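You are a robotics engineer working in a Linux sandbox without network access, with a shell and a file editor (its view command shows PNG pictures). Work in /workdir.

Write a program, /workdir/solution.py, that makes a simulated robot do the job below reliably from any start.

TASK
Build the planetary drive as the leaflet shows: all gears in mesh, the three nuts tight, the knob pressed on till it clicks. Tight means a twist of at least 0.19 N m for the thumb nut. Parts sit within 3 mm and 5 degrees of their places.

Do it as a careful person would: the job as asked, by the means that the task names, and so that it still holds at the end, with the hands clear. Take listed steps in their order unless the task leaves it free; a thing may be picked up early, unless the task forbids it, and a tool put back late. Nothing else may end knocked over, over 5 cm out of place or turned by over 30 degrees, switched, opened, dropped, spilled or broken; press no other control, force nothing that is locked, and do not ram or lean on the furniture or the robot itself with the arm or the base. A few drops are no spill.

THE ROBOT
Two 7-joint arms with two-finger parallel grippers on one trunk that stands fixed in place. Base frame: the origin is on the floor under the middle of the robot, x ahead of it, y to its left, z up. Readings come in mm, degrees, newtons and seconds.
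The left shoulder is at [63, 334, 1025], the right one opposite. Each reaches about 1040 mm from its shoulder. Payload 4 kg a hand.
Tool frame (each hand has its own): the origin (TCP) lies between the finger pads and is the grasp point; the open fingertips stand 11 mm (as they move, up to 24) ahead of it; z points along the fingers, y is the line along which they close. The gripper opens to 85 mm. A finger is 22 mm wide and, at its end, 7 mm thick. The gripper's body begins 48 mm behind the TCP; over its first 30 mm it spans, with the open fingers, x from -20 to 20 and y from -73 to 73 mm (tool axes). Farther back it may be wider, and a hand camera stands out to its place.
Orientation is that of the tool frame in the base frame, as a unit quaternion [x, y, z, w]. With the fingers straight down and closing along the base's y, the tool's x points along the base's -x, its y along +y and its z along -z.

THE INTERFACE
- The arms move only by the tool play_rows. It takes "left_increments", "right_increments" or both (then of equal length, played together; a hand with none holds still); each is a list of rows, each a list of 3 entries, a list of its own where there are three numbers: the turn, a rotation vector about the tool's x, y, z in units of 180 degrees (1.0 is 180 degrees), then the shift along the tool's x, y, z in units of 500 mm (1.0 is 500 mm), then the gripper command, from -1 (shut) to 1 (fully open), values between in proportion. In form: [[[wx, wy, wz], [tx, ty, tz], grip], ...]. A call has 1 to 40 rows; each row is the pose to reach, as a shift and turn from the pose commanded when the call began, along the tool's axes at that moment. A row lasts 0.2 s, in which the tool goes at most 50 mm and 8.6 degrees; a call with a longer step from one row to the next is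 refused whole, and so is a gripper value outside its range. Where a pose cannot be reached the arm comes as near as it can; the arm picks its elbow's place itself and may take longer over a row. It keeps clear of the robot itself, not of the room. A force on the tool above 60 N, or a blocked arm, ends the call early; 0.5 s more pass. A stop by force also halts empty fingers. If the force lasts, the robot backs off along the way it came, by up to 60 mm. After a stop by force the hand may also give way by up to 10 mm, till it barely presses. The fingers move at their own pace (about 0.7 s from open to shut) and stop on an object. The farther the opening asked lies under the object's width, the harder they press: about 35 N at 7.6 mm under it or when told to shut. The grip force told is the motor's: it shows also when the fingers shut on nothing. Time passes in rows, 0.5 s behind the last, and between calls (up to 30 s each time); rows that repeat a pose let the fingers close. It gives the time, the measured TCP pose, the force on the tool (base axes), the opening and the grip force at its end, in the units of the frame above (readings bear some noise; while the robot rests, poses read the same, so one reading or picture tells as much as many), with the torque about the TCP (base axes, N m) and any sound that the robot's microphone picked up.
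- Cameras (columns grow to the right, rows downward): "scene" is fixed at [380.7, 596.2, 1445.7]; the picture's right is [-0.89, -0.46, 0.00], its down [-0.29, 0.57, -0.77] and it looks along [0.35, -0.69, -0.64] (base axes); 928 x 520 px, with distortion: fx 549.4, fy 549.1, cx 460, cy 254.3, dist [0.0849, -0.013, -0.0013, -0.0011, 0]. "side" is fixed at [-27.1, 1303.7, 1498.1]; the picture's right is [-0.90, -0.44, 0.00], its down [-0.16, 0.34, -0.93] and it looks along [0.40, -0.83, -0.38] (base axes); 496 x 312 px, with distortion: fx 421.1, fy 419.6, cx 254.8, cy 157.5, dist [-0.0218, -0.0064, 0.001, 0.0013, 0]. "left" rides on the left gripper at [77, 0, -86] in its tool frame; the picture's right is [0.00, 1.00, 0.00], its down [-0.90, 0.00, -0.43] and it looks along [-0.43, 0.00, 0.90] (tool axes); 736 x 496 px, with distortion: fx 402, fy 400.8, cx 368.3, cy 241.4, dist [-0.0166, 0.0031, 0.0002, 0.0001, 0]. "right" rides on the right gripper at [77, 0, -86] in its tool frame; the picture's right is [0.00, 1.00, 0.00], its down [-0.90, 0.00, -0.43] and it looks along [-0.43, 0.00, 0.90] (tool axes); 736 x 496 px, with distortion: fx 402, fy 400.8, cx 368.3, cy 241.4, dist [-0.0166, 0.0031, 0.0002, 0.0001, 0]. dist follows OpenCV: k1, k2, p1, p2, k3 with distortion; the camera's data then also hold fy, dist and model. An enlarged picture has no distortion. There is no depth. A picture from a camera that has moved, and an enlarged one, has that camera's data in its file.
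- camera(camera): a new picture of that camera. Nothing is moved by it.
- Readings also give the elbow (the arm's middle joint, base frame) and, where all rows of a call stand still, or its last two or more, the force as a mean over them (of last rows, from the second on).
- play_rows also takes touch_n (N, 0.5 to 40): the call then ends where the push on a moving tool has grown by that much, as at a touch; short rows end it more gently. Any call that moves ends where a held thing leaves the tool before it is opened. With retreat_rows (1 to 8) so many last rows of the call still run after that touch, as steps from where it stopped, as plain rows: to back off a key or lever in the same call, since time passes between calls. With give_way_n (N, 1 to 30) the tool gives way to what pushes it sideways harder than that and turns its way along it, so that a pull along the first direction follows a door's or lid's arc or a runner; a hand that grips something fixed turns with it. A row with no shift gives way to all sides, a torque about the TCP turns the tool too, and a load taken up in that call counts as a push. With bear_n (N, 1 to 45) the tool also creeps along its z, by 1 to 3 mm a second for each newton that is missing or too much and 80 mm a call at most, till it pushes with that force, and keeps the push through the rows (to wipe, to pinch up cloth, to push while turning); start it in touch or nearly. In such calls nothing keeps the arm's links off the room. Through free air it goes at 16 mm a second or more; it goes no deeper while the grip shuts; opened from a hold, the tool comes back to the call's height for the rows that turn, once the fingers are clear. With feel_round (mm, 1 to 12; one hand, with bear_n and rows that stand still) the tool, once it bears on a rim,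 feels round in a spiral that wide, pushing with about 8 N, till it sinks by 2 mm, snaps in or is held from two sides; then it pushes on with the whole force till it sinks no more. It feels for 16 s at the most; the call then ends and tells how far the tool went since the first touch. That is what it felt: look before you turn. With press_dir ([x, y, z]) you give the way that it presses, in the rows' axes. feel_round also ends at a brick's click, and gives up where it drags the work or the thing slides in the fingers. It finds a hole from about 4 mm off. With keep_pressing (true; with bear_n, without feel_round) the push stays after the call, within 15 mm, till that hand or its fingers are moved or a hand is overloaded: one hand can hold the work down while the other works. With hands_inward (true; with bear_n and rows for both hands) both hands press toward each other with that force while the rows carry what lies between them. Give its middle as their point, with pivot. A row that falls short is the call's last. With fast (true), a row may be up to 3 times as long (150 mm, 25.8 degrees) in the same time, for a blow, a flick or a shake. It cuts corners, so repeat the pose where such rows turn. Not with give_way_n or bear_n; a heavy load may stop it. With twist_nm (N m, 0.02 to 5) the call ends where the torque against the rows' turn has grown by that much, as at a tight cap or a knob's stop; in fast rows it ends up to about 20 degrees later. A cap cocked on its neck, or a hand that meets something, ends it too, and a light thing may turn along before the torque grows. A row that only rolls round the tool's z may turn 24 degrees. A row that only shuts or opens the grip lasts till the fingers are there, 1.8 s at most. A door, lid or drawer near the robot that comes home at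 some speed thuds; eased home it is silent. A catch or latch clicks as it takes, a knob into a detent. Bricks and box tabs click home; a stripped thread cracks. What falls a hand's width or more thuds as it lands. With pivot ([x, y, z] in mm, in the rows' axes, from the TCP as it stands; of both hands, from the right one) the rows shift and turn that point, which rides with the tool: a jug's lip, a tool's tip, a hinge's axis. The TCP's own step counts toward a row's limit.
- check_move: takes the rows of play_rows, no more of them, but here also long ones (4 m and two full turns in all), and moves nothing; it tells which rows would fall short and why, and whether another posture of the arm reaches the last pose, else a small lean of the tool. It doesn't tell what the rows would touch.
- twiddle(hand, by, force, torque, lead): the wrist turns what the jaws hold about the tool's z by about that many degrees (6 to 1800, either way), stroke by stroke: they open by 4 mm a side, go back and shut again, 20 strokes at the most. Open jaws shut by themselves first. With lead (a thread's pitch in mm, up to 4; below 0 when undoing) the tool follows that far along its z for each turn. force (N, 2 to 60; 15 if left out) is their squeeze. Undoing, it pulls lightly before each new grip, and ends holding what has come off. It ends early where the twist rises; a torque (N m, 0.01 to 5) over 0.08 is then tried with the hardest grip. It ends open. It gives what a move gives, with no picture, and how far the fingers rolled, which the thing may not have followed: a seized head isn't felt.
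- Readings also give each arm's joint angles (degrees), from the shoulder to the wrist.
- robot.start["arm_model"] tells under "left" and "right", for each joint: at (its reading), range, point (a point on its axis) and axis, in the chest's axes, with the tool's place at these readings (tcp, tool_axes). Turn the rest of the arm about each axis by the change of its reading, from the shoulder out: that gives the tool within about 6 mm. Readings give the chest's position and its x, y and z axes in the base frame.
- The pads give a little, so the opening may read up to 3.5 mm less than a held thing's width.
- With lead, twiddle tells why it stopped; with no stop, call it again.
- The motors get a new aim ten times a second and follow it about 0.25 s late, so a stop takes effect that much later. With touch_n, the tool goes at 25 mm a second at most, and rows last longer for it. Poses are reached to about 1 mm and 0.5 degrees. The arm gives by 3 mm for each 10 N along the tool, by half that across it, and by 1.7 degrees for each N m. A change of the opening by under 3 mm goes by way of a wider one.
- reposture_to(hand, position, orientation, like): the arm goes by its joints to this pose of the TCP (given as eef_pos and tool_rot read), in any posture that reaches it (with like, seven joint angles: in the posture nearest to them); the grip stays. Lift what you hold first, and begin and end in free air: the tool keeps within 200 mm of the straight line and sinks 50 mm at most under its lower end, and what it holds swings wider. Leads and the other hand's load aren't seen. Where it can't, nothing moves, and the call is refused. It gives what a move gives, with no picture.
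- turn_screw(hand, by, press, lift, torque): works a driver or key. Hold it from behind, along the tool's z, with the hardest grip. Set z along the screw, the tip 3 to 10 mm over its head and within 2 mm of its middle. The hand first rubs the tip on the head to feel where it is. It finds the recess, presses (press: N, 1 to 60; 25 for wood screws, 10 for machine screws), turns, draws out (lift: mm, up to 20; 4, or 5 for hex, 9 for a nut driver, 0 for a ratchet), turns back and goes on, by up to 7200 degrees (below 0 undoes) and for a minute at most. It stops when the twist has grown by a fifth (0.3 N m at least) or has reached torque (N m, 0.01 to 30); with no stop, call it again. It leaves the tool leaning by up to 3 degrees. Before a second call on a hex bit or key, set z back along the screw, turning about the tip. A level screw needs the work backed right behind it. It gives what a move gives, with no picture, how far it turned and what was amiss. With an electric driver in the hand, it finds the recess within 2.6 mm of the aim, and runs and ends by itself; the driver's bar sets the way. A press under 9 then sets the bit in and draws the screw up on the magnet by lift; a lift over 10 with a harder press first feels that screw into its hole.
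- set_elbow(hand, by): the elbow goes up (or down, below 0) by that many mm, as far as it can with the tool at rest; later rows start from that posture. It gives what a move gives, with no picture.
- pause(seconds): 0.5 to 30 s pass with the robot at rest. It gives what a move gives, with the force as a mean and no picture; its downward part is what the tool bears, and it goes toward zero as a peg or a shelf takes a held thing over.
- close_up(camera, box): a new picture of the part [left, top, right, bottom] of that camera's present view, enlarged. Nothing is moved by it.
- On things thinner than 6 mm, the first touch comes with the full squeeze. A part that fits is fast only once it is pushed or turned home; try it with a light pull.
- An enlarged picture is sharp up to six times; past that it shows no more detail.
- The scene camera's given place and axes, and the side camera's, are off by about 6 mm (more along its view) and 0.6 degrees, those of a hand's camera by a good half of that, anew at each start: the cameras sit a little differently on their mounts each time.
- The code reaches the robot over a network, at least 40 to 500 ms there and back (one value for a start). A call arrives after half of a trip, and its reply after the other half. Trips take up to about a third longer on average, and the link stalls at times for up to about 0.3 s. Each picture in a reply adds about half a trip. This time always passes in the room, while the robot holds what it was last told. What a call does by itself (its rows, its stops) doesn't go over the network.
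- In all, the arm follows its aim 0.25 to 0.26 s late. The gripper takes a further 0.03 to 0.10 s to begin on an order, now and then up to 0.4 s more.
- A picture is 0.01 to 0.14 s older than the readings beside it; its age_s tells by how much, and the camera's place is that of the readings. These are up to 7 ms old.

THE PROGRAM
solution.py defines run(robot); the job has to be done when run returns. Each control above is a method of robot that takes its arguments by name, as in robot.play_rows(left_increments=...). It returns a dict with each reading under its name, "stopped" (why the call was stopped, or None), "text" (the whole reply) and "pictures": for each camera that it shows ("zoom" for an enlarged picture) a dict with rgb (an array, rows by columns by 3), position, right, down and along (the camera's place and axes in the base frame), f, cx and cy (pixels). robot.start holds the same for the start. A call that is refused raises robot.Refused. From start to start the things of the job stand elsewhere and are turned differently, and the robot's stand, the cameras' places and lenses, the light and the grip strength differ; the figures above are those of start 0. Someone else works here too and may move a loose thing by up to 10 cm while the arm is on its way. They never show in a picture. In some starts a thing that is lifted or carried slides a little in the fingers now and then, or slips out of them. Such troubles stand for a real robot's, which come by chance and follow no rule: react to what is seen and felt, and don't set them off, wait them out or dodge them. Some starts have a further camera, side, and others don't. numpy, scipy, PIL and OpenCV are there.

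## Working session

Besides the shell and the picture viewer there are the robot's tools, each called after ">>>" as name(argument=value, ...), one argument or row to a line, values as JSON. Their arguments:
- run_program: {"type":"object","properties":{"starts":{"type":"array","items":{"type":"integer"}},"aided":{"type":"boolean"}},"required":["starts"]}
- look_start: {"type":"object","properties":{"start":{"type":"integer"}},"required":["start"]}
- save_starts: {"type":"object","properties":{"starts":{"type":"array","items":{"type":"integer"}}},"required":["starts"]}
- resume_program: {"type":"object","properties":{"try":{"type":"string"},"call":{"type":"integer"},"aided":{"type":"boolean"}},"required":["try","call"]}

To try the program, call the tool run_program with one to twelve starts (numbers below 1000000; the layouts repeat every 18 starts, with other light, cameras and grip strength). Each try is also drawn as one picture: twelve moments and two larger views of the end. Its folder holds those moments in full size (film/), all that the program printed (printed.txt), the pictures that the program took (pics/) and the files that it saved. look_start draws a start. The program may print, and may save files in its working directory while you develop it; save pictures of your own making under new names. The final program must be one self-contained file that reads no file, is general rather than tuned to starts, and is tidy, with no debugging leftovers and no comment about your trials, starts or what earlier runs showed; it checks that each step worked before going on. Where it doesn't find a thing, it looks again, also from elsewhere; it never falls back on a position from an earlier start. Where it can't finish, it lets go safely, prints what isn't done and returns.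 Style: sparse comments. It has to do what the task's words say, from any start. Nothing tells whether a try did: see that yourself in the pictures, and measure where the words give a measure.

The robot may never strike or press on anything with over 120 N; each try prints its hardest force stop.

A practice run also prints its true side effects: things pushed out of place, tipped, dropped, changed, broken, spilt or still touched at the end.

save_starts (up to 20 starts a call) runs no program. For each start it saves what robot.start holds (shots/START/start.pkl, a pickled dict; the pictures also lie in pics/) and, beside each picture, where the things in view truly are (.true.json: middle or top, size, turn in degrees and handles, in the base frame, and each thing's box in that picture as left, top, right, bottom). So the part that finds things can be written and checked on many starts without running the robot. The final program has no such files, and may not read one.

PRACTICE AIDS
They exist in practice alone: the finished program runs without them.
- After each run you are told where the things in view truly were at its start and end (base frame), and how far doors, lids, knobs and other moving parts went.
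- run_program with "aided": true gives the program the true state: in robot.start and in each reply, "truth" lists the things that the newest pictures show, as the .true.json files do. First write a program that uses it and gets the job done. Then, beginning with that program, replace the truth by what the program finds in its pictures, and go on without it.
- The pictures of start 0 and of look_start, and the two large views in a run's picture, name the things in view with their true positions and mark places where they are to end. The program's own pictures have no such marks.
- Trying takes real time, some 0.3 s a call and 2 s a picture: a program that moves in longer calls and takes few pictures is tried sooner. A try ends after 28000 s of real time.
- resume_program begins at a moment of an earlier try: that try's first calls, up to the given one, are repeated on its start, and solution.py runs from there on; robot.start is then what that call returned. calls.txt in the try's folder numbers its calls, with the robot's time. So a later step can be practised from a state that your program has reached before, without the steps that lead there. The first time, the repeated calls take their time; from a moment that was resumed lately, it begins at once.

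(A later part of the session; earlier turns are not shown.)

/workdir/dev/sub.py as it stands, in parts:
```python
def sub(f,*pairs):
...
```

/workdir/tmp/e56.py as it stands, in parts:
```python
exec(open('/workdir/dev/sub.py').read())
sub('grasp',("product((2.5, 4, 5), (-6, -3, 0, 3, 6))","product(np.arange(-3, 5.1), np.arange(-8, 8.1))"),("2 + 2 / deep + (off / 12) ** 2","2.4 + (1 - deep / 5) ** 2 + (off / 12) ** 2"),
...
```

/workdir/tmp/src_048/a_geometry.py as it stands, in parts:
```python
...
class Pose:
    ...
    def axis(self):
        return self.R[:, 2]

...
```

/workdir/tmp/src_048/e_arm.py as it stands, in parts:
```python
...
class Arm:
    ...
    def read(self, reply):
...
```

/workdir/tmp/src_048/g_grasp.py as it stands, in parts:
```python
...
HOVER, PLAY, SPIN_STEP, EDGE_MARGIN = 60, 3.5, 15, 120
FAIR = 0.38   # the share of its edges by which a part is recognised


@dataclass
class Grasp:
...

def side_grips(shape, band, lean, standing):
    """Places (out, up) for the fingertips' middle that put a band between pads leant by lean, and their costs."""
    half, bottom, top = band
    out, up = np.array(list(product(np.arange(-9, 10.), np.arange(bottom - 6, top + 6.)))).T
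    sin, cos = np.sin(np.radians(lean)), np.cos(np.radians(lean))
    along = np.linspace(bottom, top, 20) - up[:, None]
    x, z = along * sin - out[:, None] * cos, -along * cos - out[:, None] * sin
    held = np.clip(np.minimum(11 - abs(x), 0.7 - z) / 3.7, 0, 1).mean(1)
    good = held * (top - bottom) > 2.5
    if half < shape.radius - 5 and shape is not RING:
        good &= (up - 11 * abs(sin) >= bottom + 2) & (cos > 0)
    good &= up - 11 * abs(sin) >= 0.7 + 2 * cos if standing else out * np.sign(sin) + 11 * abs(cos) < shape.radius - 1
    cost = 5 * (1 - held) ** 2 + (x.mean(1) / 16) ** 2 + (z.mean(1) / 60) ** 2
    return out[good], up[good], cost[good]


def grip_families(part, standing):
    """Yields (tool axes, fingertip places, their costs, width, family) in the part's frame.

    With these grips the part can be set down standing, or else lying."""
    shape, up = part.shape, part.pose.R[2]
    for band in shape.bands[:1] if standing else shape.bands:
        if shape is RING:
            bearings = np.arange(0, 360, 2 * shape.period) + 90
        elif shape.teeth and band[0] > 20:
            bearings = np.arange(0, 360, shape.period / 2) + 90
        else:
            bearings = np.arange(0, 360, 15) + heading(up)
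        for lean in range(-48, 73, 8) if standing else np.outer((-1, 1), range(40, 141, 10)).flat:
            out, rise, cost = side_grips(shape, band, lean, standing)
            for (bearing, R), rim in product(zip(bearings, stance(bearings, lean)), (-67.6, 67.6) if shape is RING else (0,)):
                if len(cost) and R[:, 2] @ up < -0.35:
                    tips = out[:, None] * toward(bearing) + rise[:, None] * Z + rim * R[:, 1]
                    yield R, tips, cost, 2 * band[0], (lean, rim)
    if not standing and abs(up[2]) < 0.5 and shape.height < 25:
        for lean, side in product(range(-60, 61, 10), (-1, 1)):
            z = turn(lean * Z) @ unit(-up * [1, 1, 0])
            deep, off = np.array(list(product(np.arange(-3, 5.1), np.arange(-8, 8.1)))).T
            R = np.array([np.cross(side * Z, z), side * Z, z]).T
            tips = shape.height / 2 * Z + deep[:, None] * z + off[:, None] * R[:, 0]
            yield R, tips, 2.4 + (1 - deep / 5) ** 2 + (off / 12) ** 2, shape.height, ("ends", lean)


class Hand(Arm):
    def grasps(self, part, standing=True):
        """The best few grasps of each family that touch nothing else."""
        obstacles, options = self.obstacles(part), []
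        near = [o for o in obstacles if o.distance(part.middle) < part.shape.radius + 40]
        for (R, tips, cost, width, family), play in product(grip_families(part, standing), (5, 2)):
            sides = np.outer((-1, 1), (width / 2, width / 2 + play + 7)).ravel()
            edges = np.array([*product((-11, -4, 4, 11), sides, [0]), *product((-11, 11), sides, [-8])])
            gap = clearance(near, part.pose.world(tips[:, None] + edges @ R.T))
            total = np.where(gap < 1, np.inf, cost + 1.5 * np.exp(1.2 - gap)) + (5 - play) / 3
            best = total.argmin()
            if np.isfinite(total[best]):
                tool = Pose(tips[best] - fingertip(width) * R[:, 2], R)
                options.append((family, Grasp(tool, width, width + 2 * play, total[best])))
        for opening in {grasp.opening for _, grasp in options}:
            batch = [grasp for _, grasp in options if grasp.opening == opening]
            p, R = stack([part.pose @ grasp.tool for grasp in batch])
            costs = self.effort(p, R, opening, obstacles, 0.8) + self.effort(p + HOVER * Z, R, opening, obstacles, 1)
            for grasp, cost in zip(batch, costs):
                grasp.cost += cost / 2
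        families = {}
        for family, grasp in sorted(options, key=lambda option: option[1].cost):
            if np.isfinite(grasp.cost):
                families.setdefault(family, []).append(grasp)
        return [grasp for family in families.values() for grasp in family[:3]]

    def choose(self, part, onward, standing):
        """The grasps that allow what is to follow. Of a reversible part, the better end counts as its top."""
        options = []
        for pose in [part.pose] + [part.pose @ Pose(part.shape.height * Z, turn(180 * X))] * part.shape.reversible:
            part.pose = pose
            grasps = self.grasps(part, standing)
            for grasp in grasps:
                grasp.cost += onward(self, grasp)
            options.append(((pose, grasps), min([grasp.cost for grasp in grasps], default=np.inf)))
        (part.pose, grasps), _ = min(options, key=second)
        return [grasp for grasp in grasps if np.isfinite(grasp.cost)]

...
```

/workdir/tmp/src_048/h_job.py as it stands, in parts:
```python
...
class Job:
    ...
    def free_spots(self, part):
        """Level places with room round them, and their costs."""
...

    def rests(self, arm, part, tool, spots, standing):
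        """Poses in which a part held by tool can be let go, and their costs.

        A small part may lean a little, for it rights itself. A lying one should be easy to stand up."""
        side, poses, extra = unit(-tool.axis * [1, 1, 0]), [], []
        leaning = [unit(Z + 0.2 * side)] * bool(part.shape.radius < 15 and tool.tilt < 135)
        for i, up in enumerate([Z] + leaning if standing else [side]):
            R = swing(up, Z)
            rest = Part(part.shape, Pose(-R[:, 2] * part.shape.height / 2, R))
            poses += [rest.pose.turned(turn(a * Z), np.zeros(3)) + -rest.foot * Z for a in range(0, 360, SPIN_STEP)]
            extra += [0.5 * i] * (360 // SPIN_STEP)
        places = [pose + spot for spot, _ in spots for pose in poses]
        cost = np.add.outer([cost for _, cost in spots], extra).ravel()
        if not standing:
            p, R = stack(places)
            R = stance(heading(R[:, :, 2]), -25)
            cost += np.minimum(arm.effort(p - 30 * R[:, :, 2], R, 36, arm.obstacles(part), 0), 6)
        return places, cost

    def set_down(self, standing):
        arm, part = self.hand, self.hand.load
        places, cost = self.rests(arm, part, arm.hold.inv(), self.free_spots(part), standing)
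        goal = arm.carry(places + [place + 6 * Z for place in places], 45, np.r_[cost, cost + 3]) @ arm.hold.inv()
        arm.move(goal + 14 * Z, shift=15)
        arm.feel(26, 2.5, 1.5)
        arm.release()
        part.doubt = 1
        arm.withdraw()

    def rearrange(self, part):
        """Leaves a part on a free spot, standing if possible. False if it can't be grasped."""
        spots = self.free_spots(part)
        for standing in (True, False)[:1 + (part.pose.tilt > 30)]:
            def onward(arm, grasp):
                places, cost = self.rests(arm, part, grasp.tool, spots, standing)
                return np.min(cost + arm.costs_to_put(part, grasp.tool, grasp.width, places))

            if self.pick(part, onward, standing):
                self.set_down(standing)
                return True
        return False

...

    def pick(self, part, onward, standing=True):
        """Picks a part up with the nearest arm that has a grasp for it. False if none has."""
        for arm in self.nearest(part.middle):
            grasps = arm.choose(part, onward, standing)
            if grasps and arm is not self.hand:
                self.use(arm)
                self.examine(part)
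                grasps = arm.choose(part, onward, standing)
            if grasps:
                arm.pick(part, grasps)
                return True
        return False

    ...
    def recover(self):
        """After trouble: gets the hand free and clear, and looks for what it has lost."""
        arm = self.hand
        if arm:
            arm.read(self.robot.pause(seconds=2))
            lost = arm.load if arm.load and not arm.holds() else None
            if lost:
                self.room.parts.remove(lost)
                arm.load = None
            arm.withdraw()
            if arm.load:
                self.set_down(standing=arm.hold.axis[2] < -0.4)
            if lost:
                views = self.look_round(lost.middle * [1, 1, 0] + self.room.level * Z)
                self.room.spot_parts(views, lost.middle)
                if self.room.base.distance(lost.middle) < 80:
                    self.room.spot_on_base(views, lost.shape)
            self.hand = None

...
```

View /workdir/tmp/b.png

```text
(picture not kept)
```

```bash
cd /workdir && cat src/d_room.py
```

```text
# ---------------------------------------------------------------- obstacles

def signed(*gaps):
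    """Distance to a solid, from the gaps to its faces."""
    return np.sqrt(sum(np.maximum(g, 0) ** 2 for g in gaps)) + np.minimum(np.maximum.reduce(gaps), 0)


@dataclass(eq=False)
class Box:
    pose: Pose
    low: tuple
    high: tuple
    slope: float = 90   # of the face at low x

    def distance(self, points):
        local = self.pose.local(points)
        x, y, z = np.moveaxis(np.maximum(self.low - local, local - self.high), -1, 0)
        if self.slope < 90:
            a = np.radians(self.slope)
            return signed(y, np.maximum.reduce([x, z, (local - self.low) @ [-np.sin(a), 0, np.cos(a)]]))
        return signed(x, y, z)

    def hulls(self):
        local = np.array(list(product(*np.linspace(self.low, self.high, 8).T)))
        local[:, 0] = np.maximum(local[:, 0], self.low[0] + (local[:, 2] - self.low[2]) / np.tan(np.radians(self.slope)))
        return [self.pose.world(local)]


@dataclass(eq=False)
class Balls:
    centres: np.ndarray
    radii: np.ndarray

    def distance(self, points):
        return np.minimum.reduce([norm(points - c) - r for c, r in zip(self.centres, self.radii)])


@dataclass(eq=False)
class Part:
    shape: Shape
    pose: Pose
    doubt: float = 0
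    mounted: bool = False
    visits: int = 0

    @property
    def middle(self):
        return self.pose.at(self.shape.height / 2)

    def distance(self, points):
        local = self.pose.local(points)
        pieces = [(local, self.shape)] + [(local - stud, self.shape.trio) for stud in STUDS if self.shape.trio]
        gaps = []
        for p, shape in pieces:
            r, z = np.hypot(p[..., 0], p[..., 1]), p[..., 2]
            for bore, outer, bottom, top in shape.solids:
                gaps.append(signed(np.maximum(bore - r, r - outer) if bore > 20 else r - outer,
                                   np.maximum(bottom - z, z - top)))
        return np.minimum.reduce(gaps) - self.doubt

    def hides(self, eye, points, margin=0.8):
        start, hit = self.pose.local(points), False
        way = self.pose.local(eye) - start + 1e-9
        closest = -np.sum(start[..., :2] * way[..., :2], -1) / norm(way[..., :2]) ** 2
        for bore, outer, *ends in self.shape.solids:
            enter, leave = np.sort([(z - start[..., 2]) / way[..., 2] for z in ends], 0).clip(0, 1)
            r = norm(start[..., :2] + np.array([enter, leave, closest.clip(enter, leave)])[..., None] * way[..., :2])
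            hit |= (leave > enter) & (r.min(0) < outer + margin) & (r.max(0) > bore - margin)
        return hit

    def hulls(self):
        return [self.pose.world(hull) for hull in self.shape.hulls]

    @property
    def foot(self):
        return np.vstack(self.hulls())[:, 2].min()

    @property
    def top(self):
        return np.vstack(self.hulls())[:, 2].max()


def clearance(obstacles, centres, radii=0):
    """The least gap between the obstacles and the balls along the last but one axis of centres."""
    gaps = np.full(centres.shape[:-2], 100.)
    flat = centres.reshape(-1, 3)
    middle = (flat.min(0) + flat.max(0)) / 2
    spread = norm(flat - middle).max() + np.max(radii)
    for obstacle in obstacles:
        if obstacle.distance(middle) < spread + 100:
            gaps = np.minimum(gaps, (obstacle.distance(centres) - radii).min(-1))
    return gaps


def fingertip(opening):
    """How far the fingertips stand ahead of the TCP."""
    return np.sqrt(57.15 ** 2 - (opening / 2 - 5.6) ** 2) - 32.8


def hand_balls(opening):
    """Rows of (x, y, z, radius) that cover the hand in the tool frame, with more margin far from the tips."""
    y, tip = opening / 2, fingertip(opening)
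    half = [(x, y + dy, tip - 0.3, 0.3) for x in (-10.7, 0, 10.7) for dy in (0.3, 6.7)]
    half += [(x, y + 3.5, tip - dz, 3.7) for x in (-7.5, 0, 7.5) for dz in (3.7, 11, 19, 28)]
    half += [(0, y + 7, tip - dz, 7.5) for dz in (12, 22, 32)]
    half += [(x, y + dy, tip - dz, 11) for x in (-7, 7) for dy, dz in ((8, 44), (23, 50))]
    half += [(0, 42 + y / 2, -45 - y / 3, 19), (0, 56 + y / 5, -64 - y / 3, 19), (0, 16, -68, 27)]
    half += [(-42, 7, -93, 19), (-42, 7, -108, 19), (81, 12, -98, 23), (62, 32, -151, 22), (62, 11, -151, 22)]
    whole = [(0, 0, -115, 46), (0, 0, -160, 46), (0, 0, -210, 48), (0, 0, -260, 56), (0, 0, -310, 64)]
    return np.array(half + [(x, -y, z, r) for x, y, z, r in half] + whole)


@dataclass
class Fingers:
    tool: Pose
    opening: float

    def hides(self, eye, points):
        y, tip = self.opening / 2, fingertip(self.opening)
        blocks = [((-12.5, y - 0.5, tip - 40), (12.5, y + 14, tip + 2)), ((-22, y - 2, -100), (22, y + 36, tip - 35)),
                  ((-22, y + 10, -100), (22, 80, tip - 55)), ((-22, -1, -100), (22, 45, -46))]
        hit = False
        for mirror in ([1, 1, 1], [1, -1, 1]):
            start = self.tool.local(eye) * mirror
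            pace = 1 / (self.tool.local(points) * mirror - start + 1e-9)
            for low, high in blocks:
                a, b = (low - start) * pace, (high - start) * pace
                enter, leave = np.minimum(a, b).max(-1), np.maximum(a, b).min(-1)
                hit |= (enter < leave) & (enter < 1) & (leave > 0)
        return hit
```

```bash
cd /workdir && cat src/e_arm.py
```

```text
# ---------------------------------------------------------------- an arm

LENS = Pose(np.array([76.8, 0, -86]), turn(-25.57 * Y) @ turn(90 * Z))
UPPER_ARM, FOREARM, HAND = 421, 314.4, 309.5
SWIVELS = np.array([-50., -30, -12, 5, 20, 35, 52, 70])
ROW_SHIFT, ROW_TURN, ROW_JOINT_TURN = 40, 7.5, 7
OPEN = 85


def stance(bearing, lean):
    """Tool axes with the camera's side at bearing and the fingers leant from straight down toward that side."""
    bearing, lean = np.broadcast_arrays(bearing, lean)
    return turn(bearing[..., None] * Z) @ turn(-lean[..., None] * Y) @ turn(180 * X)


def line(start, end, shift=ROW_SHIFT, spin=ROW_TURN, splits=0):
    """Evenly spaced poses from start (left out) to end."""
    way = rotvec(end.R @ start.R.T)
    n = int(max(norm(end.p - start.p) / shift, norm(way) / spin, splits)) + 1
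    return [Pose(start.p + t * (end.p - start.p), turn(t * way) @ start.R) for t in np.arange(1, n + 1) / n]


def through(poses, **pace):
    return [pose for a, b in zip(poses, poses[1:]) for pose in line(a, b, **pace)]


def spread(balls, p, R):
    """The balls' centres for a stack of tool poses."""
    return p[:, None] + balls[:, :3] @ R.transpose(0, 2, 1)


class Arm:
    def __init__(self, robot, side, room):
        self.robot, self.side, self.room = robot, side, room
        model = robot.start["arm_model"][side]
        chest = Pose(np.array(robot.start["chest position"]), np.array(robot.start["chest axes"]).T)
        self.rest, self.limits = np.array(model["at"]), np.array(model["range"]).T
        self.points, self.axes = chest.world(model["point"]), unit(model["axis"]) @ chest.R.T
        self.tool = chest @ Pose(np.array(model["tcp"]), np.array(model["tool_axes"]).T)
        self.shoulder = np.r_[self.points[0, :2], self.points[1, 2]]
        self.upright, _, axes = self.chain(np.zeros(7))
        self.signs = np.sign(axes.sum(1))
        self.other = self.load = self.hold = self.first_hold = self.load_width = self.tone = None
        self.mount, self.offsets, self.opening, self.parked, self.heard = Pose(np.zeros(3)), [], OPEN, False, ""
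        self.read(robot.start)
        self.first_view = self.develop(robot.start["pictures"][side])
        self.aim, self.sureness = self.tcp, 3

    # ------------ kinematics

    def chain(self, q):
        """The tool's pose and the joints' points and axes at joint angles q."""
        frame, points, axes = Pose(np.zeros(3)), [], []
        for point, axis, R in zip(self.points, self.axes, turn(self.axes * (q - self.rest)[:, None])):
            points.append(frame.world(point))
            axes.append(frame.R @ axis)
            frame = frame @ Pose(point - R @ point, R)
        return frame @ self.tool, np.array(points), np.array(axes)

    def solve(self, q, goal):
        """The joint angles for goal that the least motion from q leads to, or None."""
        for _ in range(8):
            tool, points, axes = self.chain(q)
            error = np.r_[(goal.p - tool.p) / 1000, np.radians(rotvec(goal.R @ tool.R.T))]
            if norm(error) < 5e-4:
                return q if (q > self.limits[0] + 4).all() and (q < self.limits[1] - 3).all() else None
            J = np.c_[np.cross(axes, tool.p - points) / 1000, axes].T
            q = q + np.degrees(J.T @ np.linalg.solve(J @ J.T + 1e-5 * np.eye(6), error))
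        return None

    def follow(self, q, path):
        """The joint angles along a path of rows, or None where the arm could not follow it."""
        track = [q]
        for pose in path:
            q = self.solve(q, pose)
            if q is None or abs(q - track[-1]).max() > 20:
                return None
            track.append(q)
        return track

    def strain(self, q):
        """How near a posture is to a joint's end or a singularity."""
        spare = np.minimum(q - self.limits[0], self.limits[1] - q)
        return ((np.maximum(1 - spare / [30, 20, 30, 22, 40, 15, 40], 0) ** 2).sum(-1) * 4
                + np.maximum(1 - abs(q[..., 5]) / 28, 0) ** 2 * 5 + np.maximum(1 - abs(q[..., 1]) / 15, 0) * 2
                + np.where(spare.min(-1) < 6, np.inf, 0))

    def postures(self, p, R):
        """Rough joint angles for a stack of tool poses and each place of the elbow, and what each costs."""
        wrist = (p - HAND * R[:, :, 2])[:, None]
        span, along = norm(wrist - self.shoulder)[..., None], unit(wrist - self.shoulder)
        out = np.clip((UPPER_ARM ** 2 - FOREARM ** 2 + span ** 2) / (2 * span), 0, UPPER_ARM)
        up = unit(Z - along * along[..., 2:])
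        swivel = np.radians(SWIVELS)[:, None]
        elbow = self.shoulder + out * along + np.sqrt(UPPER_ARM ** 2 - out ** 2) * (
            up * np.cos(swivel) + np.cross(up, along) * np.sin(swivel))
        frame, q = np.tile(np.eye(3), elbow.shape[:2] + (1, 1)), []
        for link in (elbow - self.shoulder, wrist - elbow, R[:, None, :, 2], (R @ self.upright.R[0])[:, None]):
            v = (link[..., None, :] @ frame)[..., 0, :]
            q += [heading(v), angle_between(v, Z)]
            bend = Rotation.from_euler("ZY", np.stack(q[-2:], -1).reshape(-1, 2), degrees=True)
            frame = frame @ bend.as_matrix().reshape(frame.shape)
        q = np.stack(q[:7], -1) * self.signs
        q = np.concatenate([q, wrap(q * [1, 1, 1, 1, 1, -1, 1] + [0, 0, 0, 0, 180, 0, 180])], 1)
        gap = clearance(self.room.fixtures, np.stack([elbow, (elbow + wrist) / 2], 2), np.array([70, 55]))
        cost = np.where(gap < 15, np.inf, np.maximum(1 - gap / 70, 0)) + ((SWIVELS - 18) / 55) ** 2
        return q, self.strain(q) + np.c_[cost, cost + 1]

    def effort(self, p, R, opening, obstacles, margin):
        """What each of a stack of tool poses costs; infinite where it is out of reach or in something."""
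        cost = self.postures(p, R)[1].min(1)
        able = np.isfinite(cost)
        if able.any():
            balls = hand_balls(opening)
            gap = clearance(obstacles, spread(balls, p[able], R[able]), balls[:, 3])
            cost[able] += np.where(gap < margin, np.inf, np.exp((margin - gap) / (1 + margin)))
        return cost

    def links(self, points, drift=0):
        """Balls that cover the upper arm and forearm, with the elbow swung aside by drift."""
        shoulder, elbow, wrist = points[[1, 3, 5]]
        elbow = elbow + drift * unit(np.cross(wrist - shoulder, elbow - shoulder))
        centres = np.vstack([np.linspace(shoulder, elbow, 6)[2:], np.linspace(elbow, wrist, 5)[1:]])
        return Balls(centres, np.array([58, 58, 62, 70, 60, 54, 54, 60]))

    def elbow_room(self, q, obstacles):
        limb = self.links(self.chain(q)[1])
        return clearance(obstacles, limb.centres, limb.radii)

    def body(self):
        limb = self.links(self.chain(self.q)[1])
        hand = self.tcp.world([[0, 0, -230], [15, 0, -130], [0, 0, -35]])
        return Balls(np.vstack([limb.centres, hand]), np.r_[limb.radii, 55, 85, 75] + 25)

    def obstacles(self, *ignored):
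        parts = [part for part in self.room.parts if part is not self.load and part not in ignored]
        return self.room.fixtures + parts + [self.other.body()] * self.other.parked

    def gaps(self, track, obstacles):
        """The arm's clearance at each posture of a track."""
        balls = hand_balls(self.width)
        if self.load:
            balls = np.vstack([balls, np.pad(self.hold.world(np.vstack(self.load.shape.hulls)), ((0, 0), (0, 1)))])
        tools, joints, _ = zip(*map(self.chain, track))
        limbs = [self.links(points) for points in joints]
        hands = np.array([tool.world(balls[:, :3]) for tool in tools])
        return np.minimum(clearance(obstacles, hands, balls[:, 3]),
                          clearance(obstacles, np.array([limb.centres for limb in limbs]), limbs[0].radii))

    # ------------ readings and pictures

    def read(self, reply):
        self.reply = reply
        self.reading = np.array(reply[self.side + "_eef_pos"])
        offset = np.mean(self.offsets, 0) if self.offsets else 0
        self.tcp = Pose(self.reading + offset, Rotation.from_quat(reply[self.side + "_tool_rot"]).as_matrix())
        self.q = np.array(reply[self.side + "_joint angles"])
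        self.width = reply[self.side + "_gripper_width"]
        self.force, self.moment = (np.array(reply[self.side + name]) for name in ("_wrist_force", "_moment"))
        self.heard += str(reply.get("heard", ""))
        if self.load:
            self.load.pose = self.tcp @ self.hold

    def develop(self, picture):
        """Makes a view of a hand picture; its camera's place tells the tool's pose best."""
        view = View(picture, self.mount, self.tone)
        self.tcp = view.given @ LENS.inv()
        self.offsets.append(self.tcp.p - self.reading)
        view.foreground = [Fingers(self.tcp, self.width)]
        return view

    def picture(self):
        return self.develop(self.robot.camera(camera=self.side)["pictures"][self.side])

    def close_up(self, point, radius):
        lens = self.first_view
        point = lens.pose.world((self.tcp @ LENS @ self.mount).local(point))
        reply = self.robot.close_up(camera=self.side, box=lens.box(point, radius))
        return self.develop(reply["pictures"]["zoom"])

    # ------------ motion

    def arrived(self, aim, stopped):
        """Keeps track of the commanded pose, from which rows count; the arm rests a little off it."""
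        lag = self.tcp.p - aim.p
        free = norm(self.force) < 2
        self.sureness = 1 if stopped or free and norm(lag) > 3 else min(self.sureness + free, 8)
        self.aim = Pose(aim.p + lag * (stopped or free) / self.sureness, self.tcp.R)

    def paced(self, path, openings):
        """Splits the rows in which a joint would turn fast, for there the robot swings the elbow its own way."""
        q = self.q
        for start, end, opening in zip([self.aim, *path], path, openings):
            after = self.solve(q, end)
            before, q = q, q if after is None else after
            for pose in line(start, end, splits=min(abs(q - before).max() / ROW_JOINT_TURN, 4)):
                yield pose, opening

    def play(self, path, openings=None, **options):
        """Plays poses as rows. False if the arm was stopped."""
        path, openings = zip(*self.paced(path, openings or [self.opening] * len(path)))
        for i in range(0, len(path), 40):
            steps = [self.aim.inv() @ pose for pose in path[i:i + 40]]
            rows = [[(rotvec(step.R) / 180).tolist(), (step.p / 500).tolist(), float(np.clip(w / 42.5 - 1, -1, 1))]
                    for step, w in zip(steps, openings[i:])]
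            self.read(self.robot.play_rows(**{self.side + "_increments": rows}, **options))
            stopped = bool(self.reply["stopped"]) or "out of reach" in self.reply["text"]
            self.opening = openings[i + len(rows) - 1]
            self.arrived(self.aim @ steps[-1], stopped or "bear_n" in options)
            if stopped:
                return False
        return True

    def move(self, *poses, **pace):
        """Goes straight through the poses in free air and lets the arm settle."""
        path = through([self.aim, *poses], **pace)
        if not self.play(path + path[-1:]):
            raise Trouble(f"the {self.side} arm was stopped: {self.reply['stopped'] or 'out of reach'}")

    def grip(self, *openings):
        self.play([self.aim] * len(openings), openings)

    def reposture(self, q):
        """Goes to joint angles q in short legs; on a long one the robot might take a way round of its own."""
        for posture in np.linspace(self.q, q, int(abs(q - self.q).max() / 45) + 2)[1:]:
            goal = self.chain(posture)[0]
            self.read(self.robot.reposture_to(hand=self.side, position=(goal.p - np.mean(self.offsets, 0)).tolist(),
                                              orientation=Rotation.from_matrix(goal.R).as_quat().tolist(),
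                                              like=posture.tolist()))
            self.arrived(goal, True)
            if self.reply["stopped"]:
                raise Trouble(f"the {self.side} arm was stopped: {self.reply['stopped']}")

    def routes(self, goal, onward):
        """Ways to goal that keep clear and leave a posture fit for the onward poses: (poses, posture, poses)."""
        obstacles = self.obstacles() + [self.other.body()] * (not self.other.parked)
        sequel = through([goal, *onward])

        def clear(track, margin):
            if track is None:
                return False
            gaps = self.gaps(track, obstacles)
            ramp = 2. * np.arange(len(gaps))
            return (gaps >= np.minimum(margin, np.minimum(gaps[0] + ramp, gaps[-1] + ramp[::-1]) - 4)).all()

        def safe_from_drift(track):
            """In rows the robot places the elbow itself, the farther from the forecast the longer they go on."""
            limbs = [self.links(self.chain(q)[1], side * min(7 * i, 130)) for i, q in enumerate(track) for side in (-1, 1)]
            gaps = clearance(self.room.fixtures, np.array([limb.centres for limb in limbs]), limbs[0].radii - 15)
            return gaps.min() > min(gaps[0] - 10, 0)

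        def fit_for_sequel(q):
            track = self.follow(q, sequel)
            return bool(track) and all(self.elbow_room(q, obstacles) > 8 for q in track)

        rough, costs = (a[0] for a in self.postures(goal.p[None], goal.R[None]))
        top, bench = max(self.tcp.p[2], goal.p[2]), self.room.bench
        detours = [[]] + [[pose + (top + rise - pose.p[2]) * Z for pose in (self.tcp, goal)]
                          for rise in (0, 25, 60, 120)]
        detours += [[pose + min(180 - bench.local(pose.p)[0], 0) * bench.R[:, 0] for pose in detour]
                    for detour in detours[1::2]]   # round the front of the leaflet
        for detour in detours:
            track = self.follow(self.q, through([self.tcp, *detour, goal], shift=15, spin=5))
            steady = track and min(abs(q[5]) for q in track) > 14 and self.strain(track[-1]) < costs.min() + 1.5
            if steady and clear(track, 12) and safe_from_drift(track) and fit_for_sequel(track[-1]):
                yield [*detour, goal], None, []
        costs = costs + abs(rough - self.q).max(1) / 150
        ends = [self.solve(rough[i], goal) for i in np.argsort(costs)[:8] if np.isfinite(costs[i])]
        ends = [q for q in ends if q is not None and fit_for_sequel(q)]
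        detours += [[pose + (top + rise - pose.p[2]) * Z + back * unit((self.room.open_air - pose.p) * [1, 1, 0])
                     for pose in (self.tcp, goal)] for rise, back in ((60, 70), (120, 150))]
        for end, detour in product(ends, detours):
            out = self.follow(self.q, through([self.tcp, *detour[:1]], shift=15))
            back = self.follow(end, through([goal, *detour[1:]], shift=15))
            if out and back:
                middle = np.linspace(out[-1], back[-1], int(abs(back[-1] - out[-1]).max() / 2) + 2)
                if clear(out + list(middle) + back[::-1], 20):
                    yield detour[:1], back[-1], [goal] * len(detour[1:])

    def go(self, goal, onward=()):
        """Travels to goal round the obstacles. False if no way is found."""
        for before, posture, after in self.routes(goal, onward):
            self.parked = False
            if before:
                self.move(*before)
            if posture is not None:
                try:
                    self.reposture(posture)
                except self.robot.Refused:
                    continue
            if after:
                self.move(*after)
            return True
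        return False

    def viewpoints(self, point, distances, sideways=(-24, -12, 0, 12, 24)):
        """Tool poses from which the camera sees point, with their costs and the camera's places."""
        turns, leans, across, distance = np.array(list(product(
            range(-180, 180, 30), (-15, 0, 12, 25, 38, 50), sideways, distances)), float).T
        R = stance(heading(point - self.shoulder) + turns, leans)
        sight = unit(np.c_[np.tan(np.radians(across)), np.full(len(R), -0.12), np.ones(len(R))]) @ LENS.R.T
        eyes = point - distance[:, None] * (R @ sight[..., None])[..., 0]
        p = eyes - R @ LENS.p
        obstacles = self.obstacles()
        cost = self.effort(p, R, OPEN, obstacles, 15)
        q, costs = self.postures(p, R)
        able = np.isfinite(cost)
        cost[able] += (costs + abs(q - self.q).max(-1) / 60).min(1)[able] - costs.min(1)[able]
        lines = point + unit(eyes - point)[:, None] * np.arange(40, 160, 12)[:, None]
        blocked = clearance([o for o in obstacles if o.distance(point) > 5], lines) < 10
        return p, R, cost + 5 * blocked + (distance / distances[0] - 1) * 2, eyes

    def go_to_best(self, p, R, cost, why):
        for i in np.argsort(cost)[:12]:
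            if np.isfinite(cost[i]) and self.go(Pose(p[i], R[i])):
                if self.opening < OPEN and not self.load:
                    self.grip(OPEN)
                return
        raise Trouble(f"the {self.side} arm finds no way to {why}")

    def look(self, point, radius, earlier=(), slant=20):
        """A close view of point, from another side than the earlier views."""
        near = max(175, 2.4 * radius)
        p, R, cost, eyes = self.viewpoints(point, (near, 1.3 * near, 1.7 * near))
        cost += ((angle_between(eyes - point, Z) - slant) / 18) ** 2
        for view in earlier:
            cost += (np.maximum(42 - angle_between(eyes - point, view.pose.p - point), 0) / 8) ** 2
        self.go_to_best(p, R, cost, "a viewpoint")
        return self.close_up(point, radius)

    def overlook(self, point):
        """A wide view of point from high above."""
        p, R, cost, eyes = self.viewpoints(point, (420, 350), sideways=(-12, 0, 12))
        cost += (420 - norm(eyes - point)) / 50 + (angle_between(eyes - point, Z) / 15) ** 2
        self.go_to_best(p, R, cost, "a viewpoint")
        view = self.picture()
        view.foreground += [copy(self.load)] if self.load else []
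        return view

    def calibrate(self, point):
        """Finds how the camera sits on its mount, from views of point with the hand turned many ways."""
        views, used = [], []
        for _ in range(9):
            p, R, cost, eyes = self.viewpoints(point, (300, 380), sideways=(-15, 0, 15))
            cost = cost / 2 + (np.maximum(angle_between(eyes - point, Z) - 30, 0) / 12) ** 2
            for other in used:
                cost += 4 * np.exp(-(norm(rotvec(R @ other.T)) / 50) ** 2)
                cost += 2 * np.exp(-(angle_between(R[:, :, 2], other[:, 2]) / 25) ** 2)
            self.go_to_best(p, R, cost, "a viewpoint")
            views.append(self.picture())
            used.append(self.tcp.R)
            if len(views) >= 6:
                self.mount, doubt = solve_mount(views)
                if doubt < 0.25:
                    break
        cells = grid(self.room.bench, (0, 0), (self.room.depth, WORK_WIDTH), 8)
        self.tone = bench_colour(np.vstack([sample(view.chroma(), view.project(cells))[view.sees(cells)] for view in views]))
        for view in views:
            view.pose, view.tone = view.given @ self.mount, self.tone
        return views

    def park(self):
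        """Draws the hand back beside its shoulder, out of the other arm's way."""
        if self.parked:
            return
        bearings, reach, turns = np.array(list(product(range(-60, 150, 15), (330, 400), range(-180, 180, 30))), float).T
        p = self.shoulder + reach[:, None] * toward(bearings) + (self.room.level + 270 - self.shoulder[2]) * Z
        R = stance(bearings + turns, 0)
        outward = self.room.bench.R[:, 1] * (1 if self.side == "left" else -1)
        cost = self.effort(p, R, OPEN, self.obstacles(), 25) + norm(rotvec(R @ self.tcp.R.T)) / 120
        self.go_to_best(p, R, cost + abs((p - self.shoulder) @ outward - 170) / 60, "its resting place")
        self.parked = True
```

```bash
cd /workdir && grep -n "standing" src/*.py | cut -c1-40 | wc -l; grep -n "LYING\|STANDING\|UPTURNED" src/*.py; cat > tmp/edit.py <<'E'
exec(open('/workdir/dev/sub.py').read())
sub('grasp',
('''FAIR = 0.38   # the share of its edges by which a part is recognised
''','''FAIR = 0.38   # the share of its edges by which a part is recognised
STANDING, LYING, UPTURNED = 0, 90, 180   # the tilts at which a part can be set down
LEANS = {STANDING: range(-48, 73, 8), LYING: np.outer((-1, 1), range(40, 141, 10)).ravel(), UPTURNED: range(124, 237, 8)}
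'''),
('def side_grips(shape, band, lean, standing):','def side_grips(shape, band, lean, attitude):'),
('''    good &= up - 11 * abs(sin) >= 0.7 + 2 * cos if standing else out * np.sign(sin) + 11 * abs(cos) < shape.radius - 1
''','''    if attitude == STANDING:
        good &= up - 11 * abs(sin) >= 0.7 + 2 * cos
    elif attitude == LYING:
        good &= out * np.sign(sin) + 11 * abs(cos) < shape.radius - 1
'''),
('def grip_families(part, standing):','def grip_families(part, attitude):'),
('can be set down standing, or else lying."""','can be set down in that attitude."""'),
('shape.bands[:1] if standing else shape.bands','shape.bands[:1] if attitude == STANDING else shape.bands'),
('for lean in range(-48, 73, 8) if standing else np.outer((-1, 1), range(40, 141, 10)).flat:','for lean in LEANS[attitude]:'),
('side_grips(shape, band, lean, standing)\n','side_grips(shape, band, lean, attitude)\n'),
('if not standing and abs(up[2])','if attitude == LYING and abs(up[2])'),
('def grasps(self, part, standing=True):','def grasps(self, part, attitude):'),
('product(grip_families(part, standing), (5, 2))','product(grip_families(part, attitude), (5, 2))'),
('def choose(self, part, onward, standing):','def choose(self, part, onward, attitude):'),
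('self.grasps(part, standing)','self.grasps(part, attitude)'),
)
sub('job',
('def rests(self, arm, part, tool, spots, standing):','def rests(self, arm, part, tool, spots, attitude):'),
('enumerate([Z] + leaning if standing else [side])','enumerate({STANDING: [Z] + leaning, LYING: [side], UPTURNED: [-Z]}[attitude])'),
('        if not standing:\n','        if attitude == LYING:\n'),
('def set_down(self, standing):','def set_down(self, attitude):'),
('self.free_spots(part), standing)','self.free_spots(part), attitude)'),
('for standing in (True, False)[:1 + (part.pose.tilt > 30)]:','for attitude in (STANDING, LYING, UPTURNED)[:1 + (part.pose.tilt > 30) + (part.pose.tilt > 120)]:'),
('grasp.tool, spots, standing)','grasp.tool, spots, attitude)'),
('''self.pick(part, onward, standing):
                self.set_down(standing)''','''self.pick(part, onward, attitude):
                self.set_down(attitude)'''),
('def pick(self, part, onward, standing=True):','def pick(self, part, onward, attitude=STANDING):'),
('''            grasps = arm.choose(part, onward, standing)
            if grasps and''','''            grasps = arm.choose(part, onward, attitude)
            if grasps and'''),
('''                grasps = arm.choose(part, onward, standing)''','''                grasps = arm.choose(part, onward, attitude)'''),
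('self.set_down(standing=arm.hold.axis[2] < -0.4)','''along = arm.hold.axis[2]
                self.set_down(STANDING if along < -0.4 else LYING if along < 0.85 else UPTURNED)'''),
)
E
python3 tmp/edit.py; grep -n "standing" src/*.py | cut -c1-150; grep -n "def swing" -A8 src/a_geometry.py; grep -n "def unit" -A4 src/a_geometry.py; grep -n "def tilt" -B1 -A14 src/a_geometry.py; cat src/d_zlocate.py | head -120; nproc
```

```text
26
src/h_job.py:199:        """Leaves a part on a free spot, standing if possible. False if it can't be grasped."""
57:def swing(a, b):
58-    """The shortest turn from direction a to direction b."""
59-    axis = np.cross(a, b)
60-    if norm(axis) < 1e-9:
61-        axis = np.cross(a, X if abs(a[0]) < 0.9 else Y)
62-    return turn(unit(axis) * angle_between(a, b))
63-
64-
65-@dataclass(frozen=True, eq=False)
27:def unit(v):
28-    v = np.asarray(v, float)
29-    return v / np.maximum(norm(v), 1e-9)[..., None]
30-
31-
101-    @property
102:    def tilt(self):
103-        return angle_between(self.axis, Z)
104-
105-    @property
106-    def yaw(self):
107-        return heading(self.levelled().R[:, 0])
108-
109-
# ---------------------------------------------------------------- how a part lies

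SHRINK = 4


def attitudes(shape):
    most = 60 if shape.radius > 30 else 90 if shape.reversible else 180
    return [turn(tilt * toward(bearing)) for tilt in range(0, most + 1, 15)
            for bearing in np.linspace(0, 360, 1 + int(23 * np.sin(np.radians(tilt))), endpoint=False)]


def patch_map(view, shape):
    """For a shrunk picture: +1 where it has the shape's tint, -1 where it has another."""
    vote = 2 * view.tint(shape.tint).astype(np.float32) - view.tint("any")
    return cv2.resize(vote, tuple(view.size // SHRINK), interpolation=cv2.INTER_AREA)


def rough_poses(shape, guess, views, pace=1):
    """Poses within ten paces of guess that cover the patches of the shape's tint, the best first."""
    guess = Part(shape, guess)
    shifts = np.array(list(product(np.arange(-10, 11), np.arange(-10, 11), np.arange(-10, 11, 2))), float) * pace
    maps, found = [patch_map(view, shape) for view in views], []
    tinted = {COVER: slice(1, None), SUN: slice(1)}.get(shape, slice(None))
    for R in attitudes(shape):
        part = Part(shape, Pose(guess.middle - R[:, 2] * shape.height / 2, R))
        part.pose += (guess.foot - part.foot) * Z
        total = 0
        for view, patches in zip(views, maps):
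            mask = view.silhouette(part.hulls()[tinted], SHRINK)
            x, y, w, h = cv2.boundingRect(mask)
            if w:
                response = cv2.matchTemplate(np.pad(patches, 60), mask[y:y + h, x:x + w].astype(np.float32), cv2.TM_CCORR)
                moves = (view.project(part.middle + shifts) - view.project(part.middle)) / SHRINK
                total += sample(response, moves[None] + [x + 60, y + 60])[0] / view.scale(guess.middle) ** 2
        found.append((part.pose + shifts[np.argmax(total)], np.max(total)))
    return [pose for pose, _ in sorted(found, key=second, reverse=True)]


def ring_poses(guess, views):
    """Poses of the ring gear that lie in the way of the rays to the red pixels, the best first."""
    eyes, rays = [], []
    for view in views:
        pixels = np.argwhere(view.tint(RING.tint))[:, ::-1]
        if len(pixels) < 1000:
            return []
        rays.append(view.rays(pixels[::len(pixels) // 200]))
        eyes.append(np.tile(view.pose.p, (len(rays[-1]), 1)))
    eyes, rays = (np.vstack(a)[:, None] for a in (eyes, rays))
    hoop = 69 * toward(np.arange(0, 360, 4)) + RING.height / 2 * Z

    def posed(x):
        return Pose(guess.p + x[:3], turn([*x[3:], 0]))

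    results = [least_squares(lambda x: norm(np.cross(posed(x).world(hoop) - eyes, rays)).min(1),
                             np.r_[1, 1, 1, 35 * toward(bearing)[:2]], loss="cauchy", f_scale=10, max_nfev=30)
               for bearing in range(0, 360, 60)]
    return [posed(result.x) for result in sorted(results, key=lambda result: result.cost)]


def likely_poses(shape, guess, views):
    """Yields the poses from which to fit a part. A large one may lie well off the guess, aslant on other things."""
    yield guess
    poses = rough_poses(shape, guess, views)
    yield min(poses, key=lambda pose: pose.tilt)
    if shape is RING:
        yield from ring_poses(guess, views)
    if shape is COVER:
        poses = rough_poses(shape, rough_poses(shape, guess, views, 3)[0], views)
    yield from poses[:20 if shape.teeth else 80]


def best_turn(shape, pose, views, free=FREE):
    """Fits a shape whose turn about its own axis is unknown."""
    if shape.period:
        turns = wrap(np.linspace(0, shape.period, 5 if shape.teeth else 30, endpoint=False), shape.period)
        pose, _ = max((fit(shape, pose.spun(yaw), views, (1.5, 1, 0.6), free) for yaw in turns), key=second)
    return fit(shape, pose, views, (0.8, 0.5, 0.3, 0.2), free)


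def shaken(shape, pose, views):
    """The best fit from pose and from poses a little off it."""
    middle = pose.at(shape.height / 2)
    starts = [pose.turned(turn(pose.R @ toward(a) * 110 / shape.radius), middle) for a in range(0, 360, 60)]
    starts += [pose + way * pose.axis for way in (-1.5, 0, 1.5)]
    return max((fit(shape, start, views, (1.2, 0.8, 0.5, 0.3, 0.2)) for start in starts), key=second)


def locate(shape, guess, views):
    """The pose of a part that lies near guess, any way up, and the share of its edges found there."""
    large, fits = shape.radius > 30, []
    for start in likely_poses(shape, guess, views):
        if large or not shape.teeth:
            start, _ = fit(replace(shape, teeth=0, trio=None), start, views, (5, 4, 3, 1.8, 1.2, 0.8)[0 if large else 3:])
        fits.append(best_turn(shape, start, views))
        if shape.period and fits[-1][1] > (0.65 if large else 0.5):
            break
    return max((shaken(shape, pose, views) for pose, _ in sorted(fits, key=second)[-4:]), key=second)


2
```

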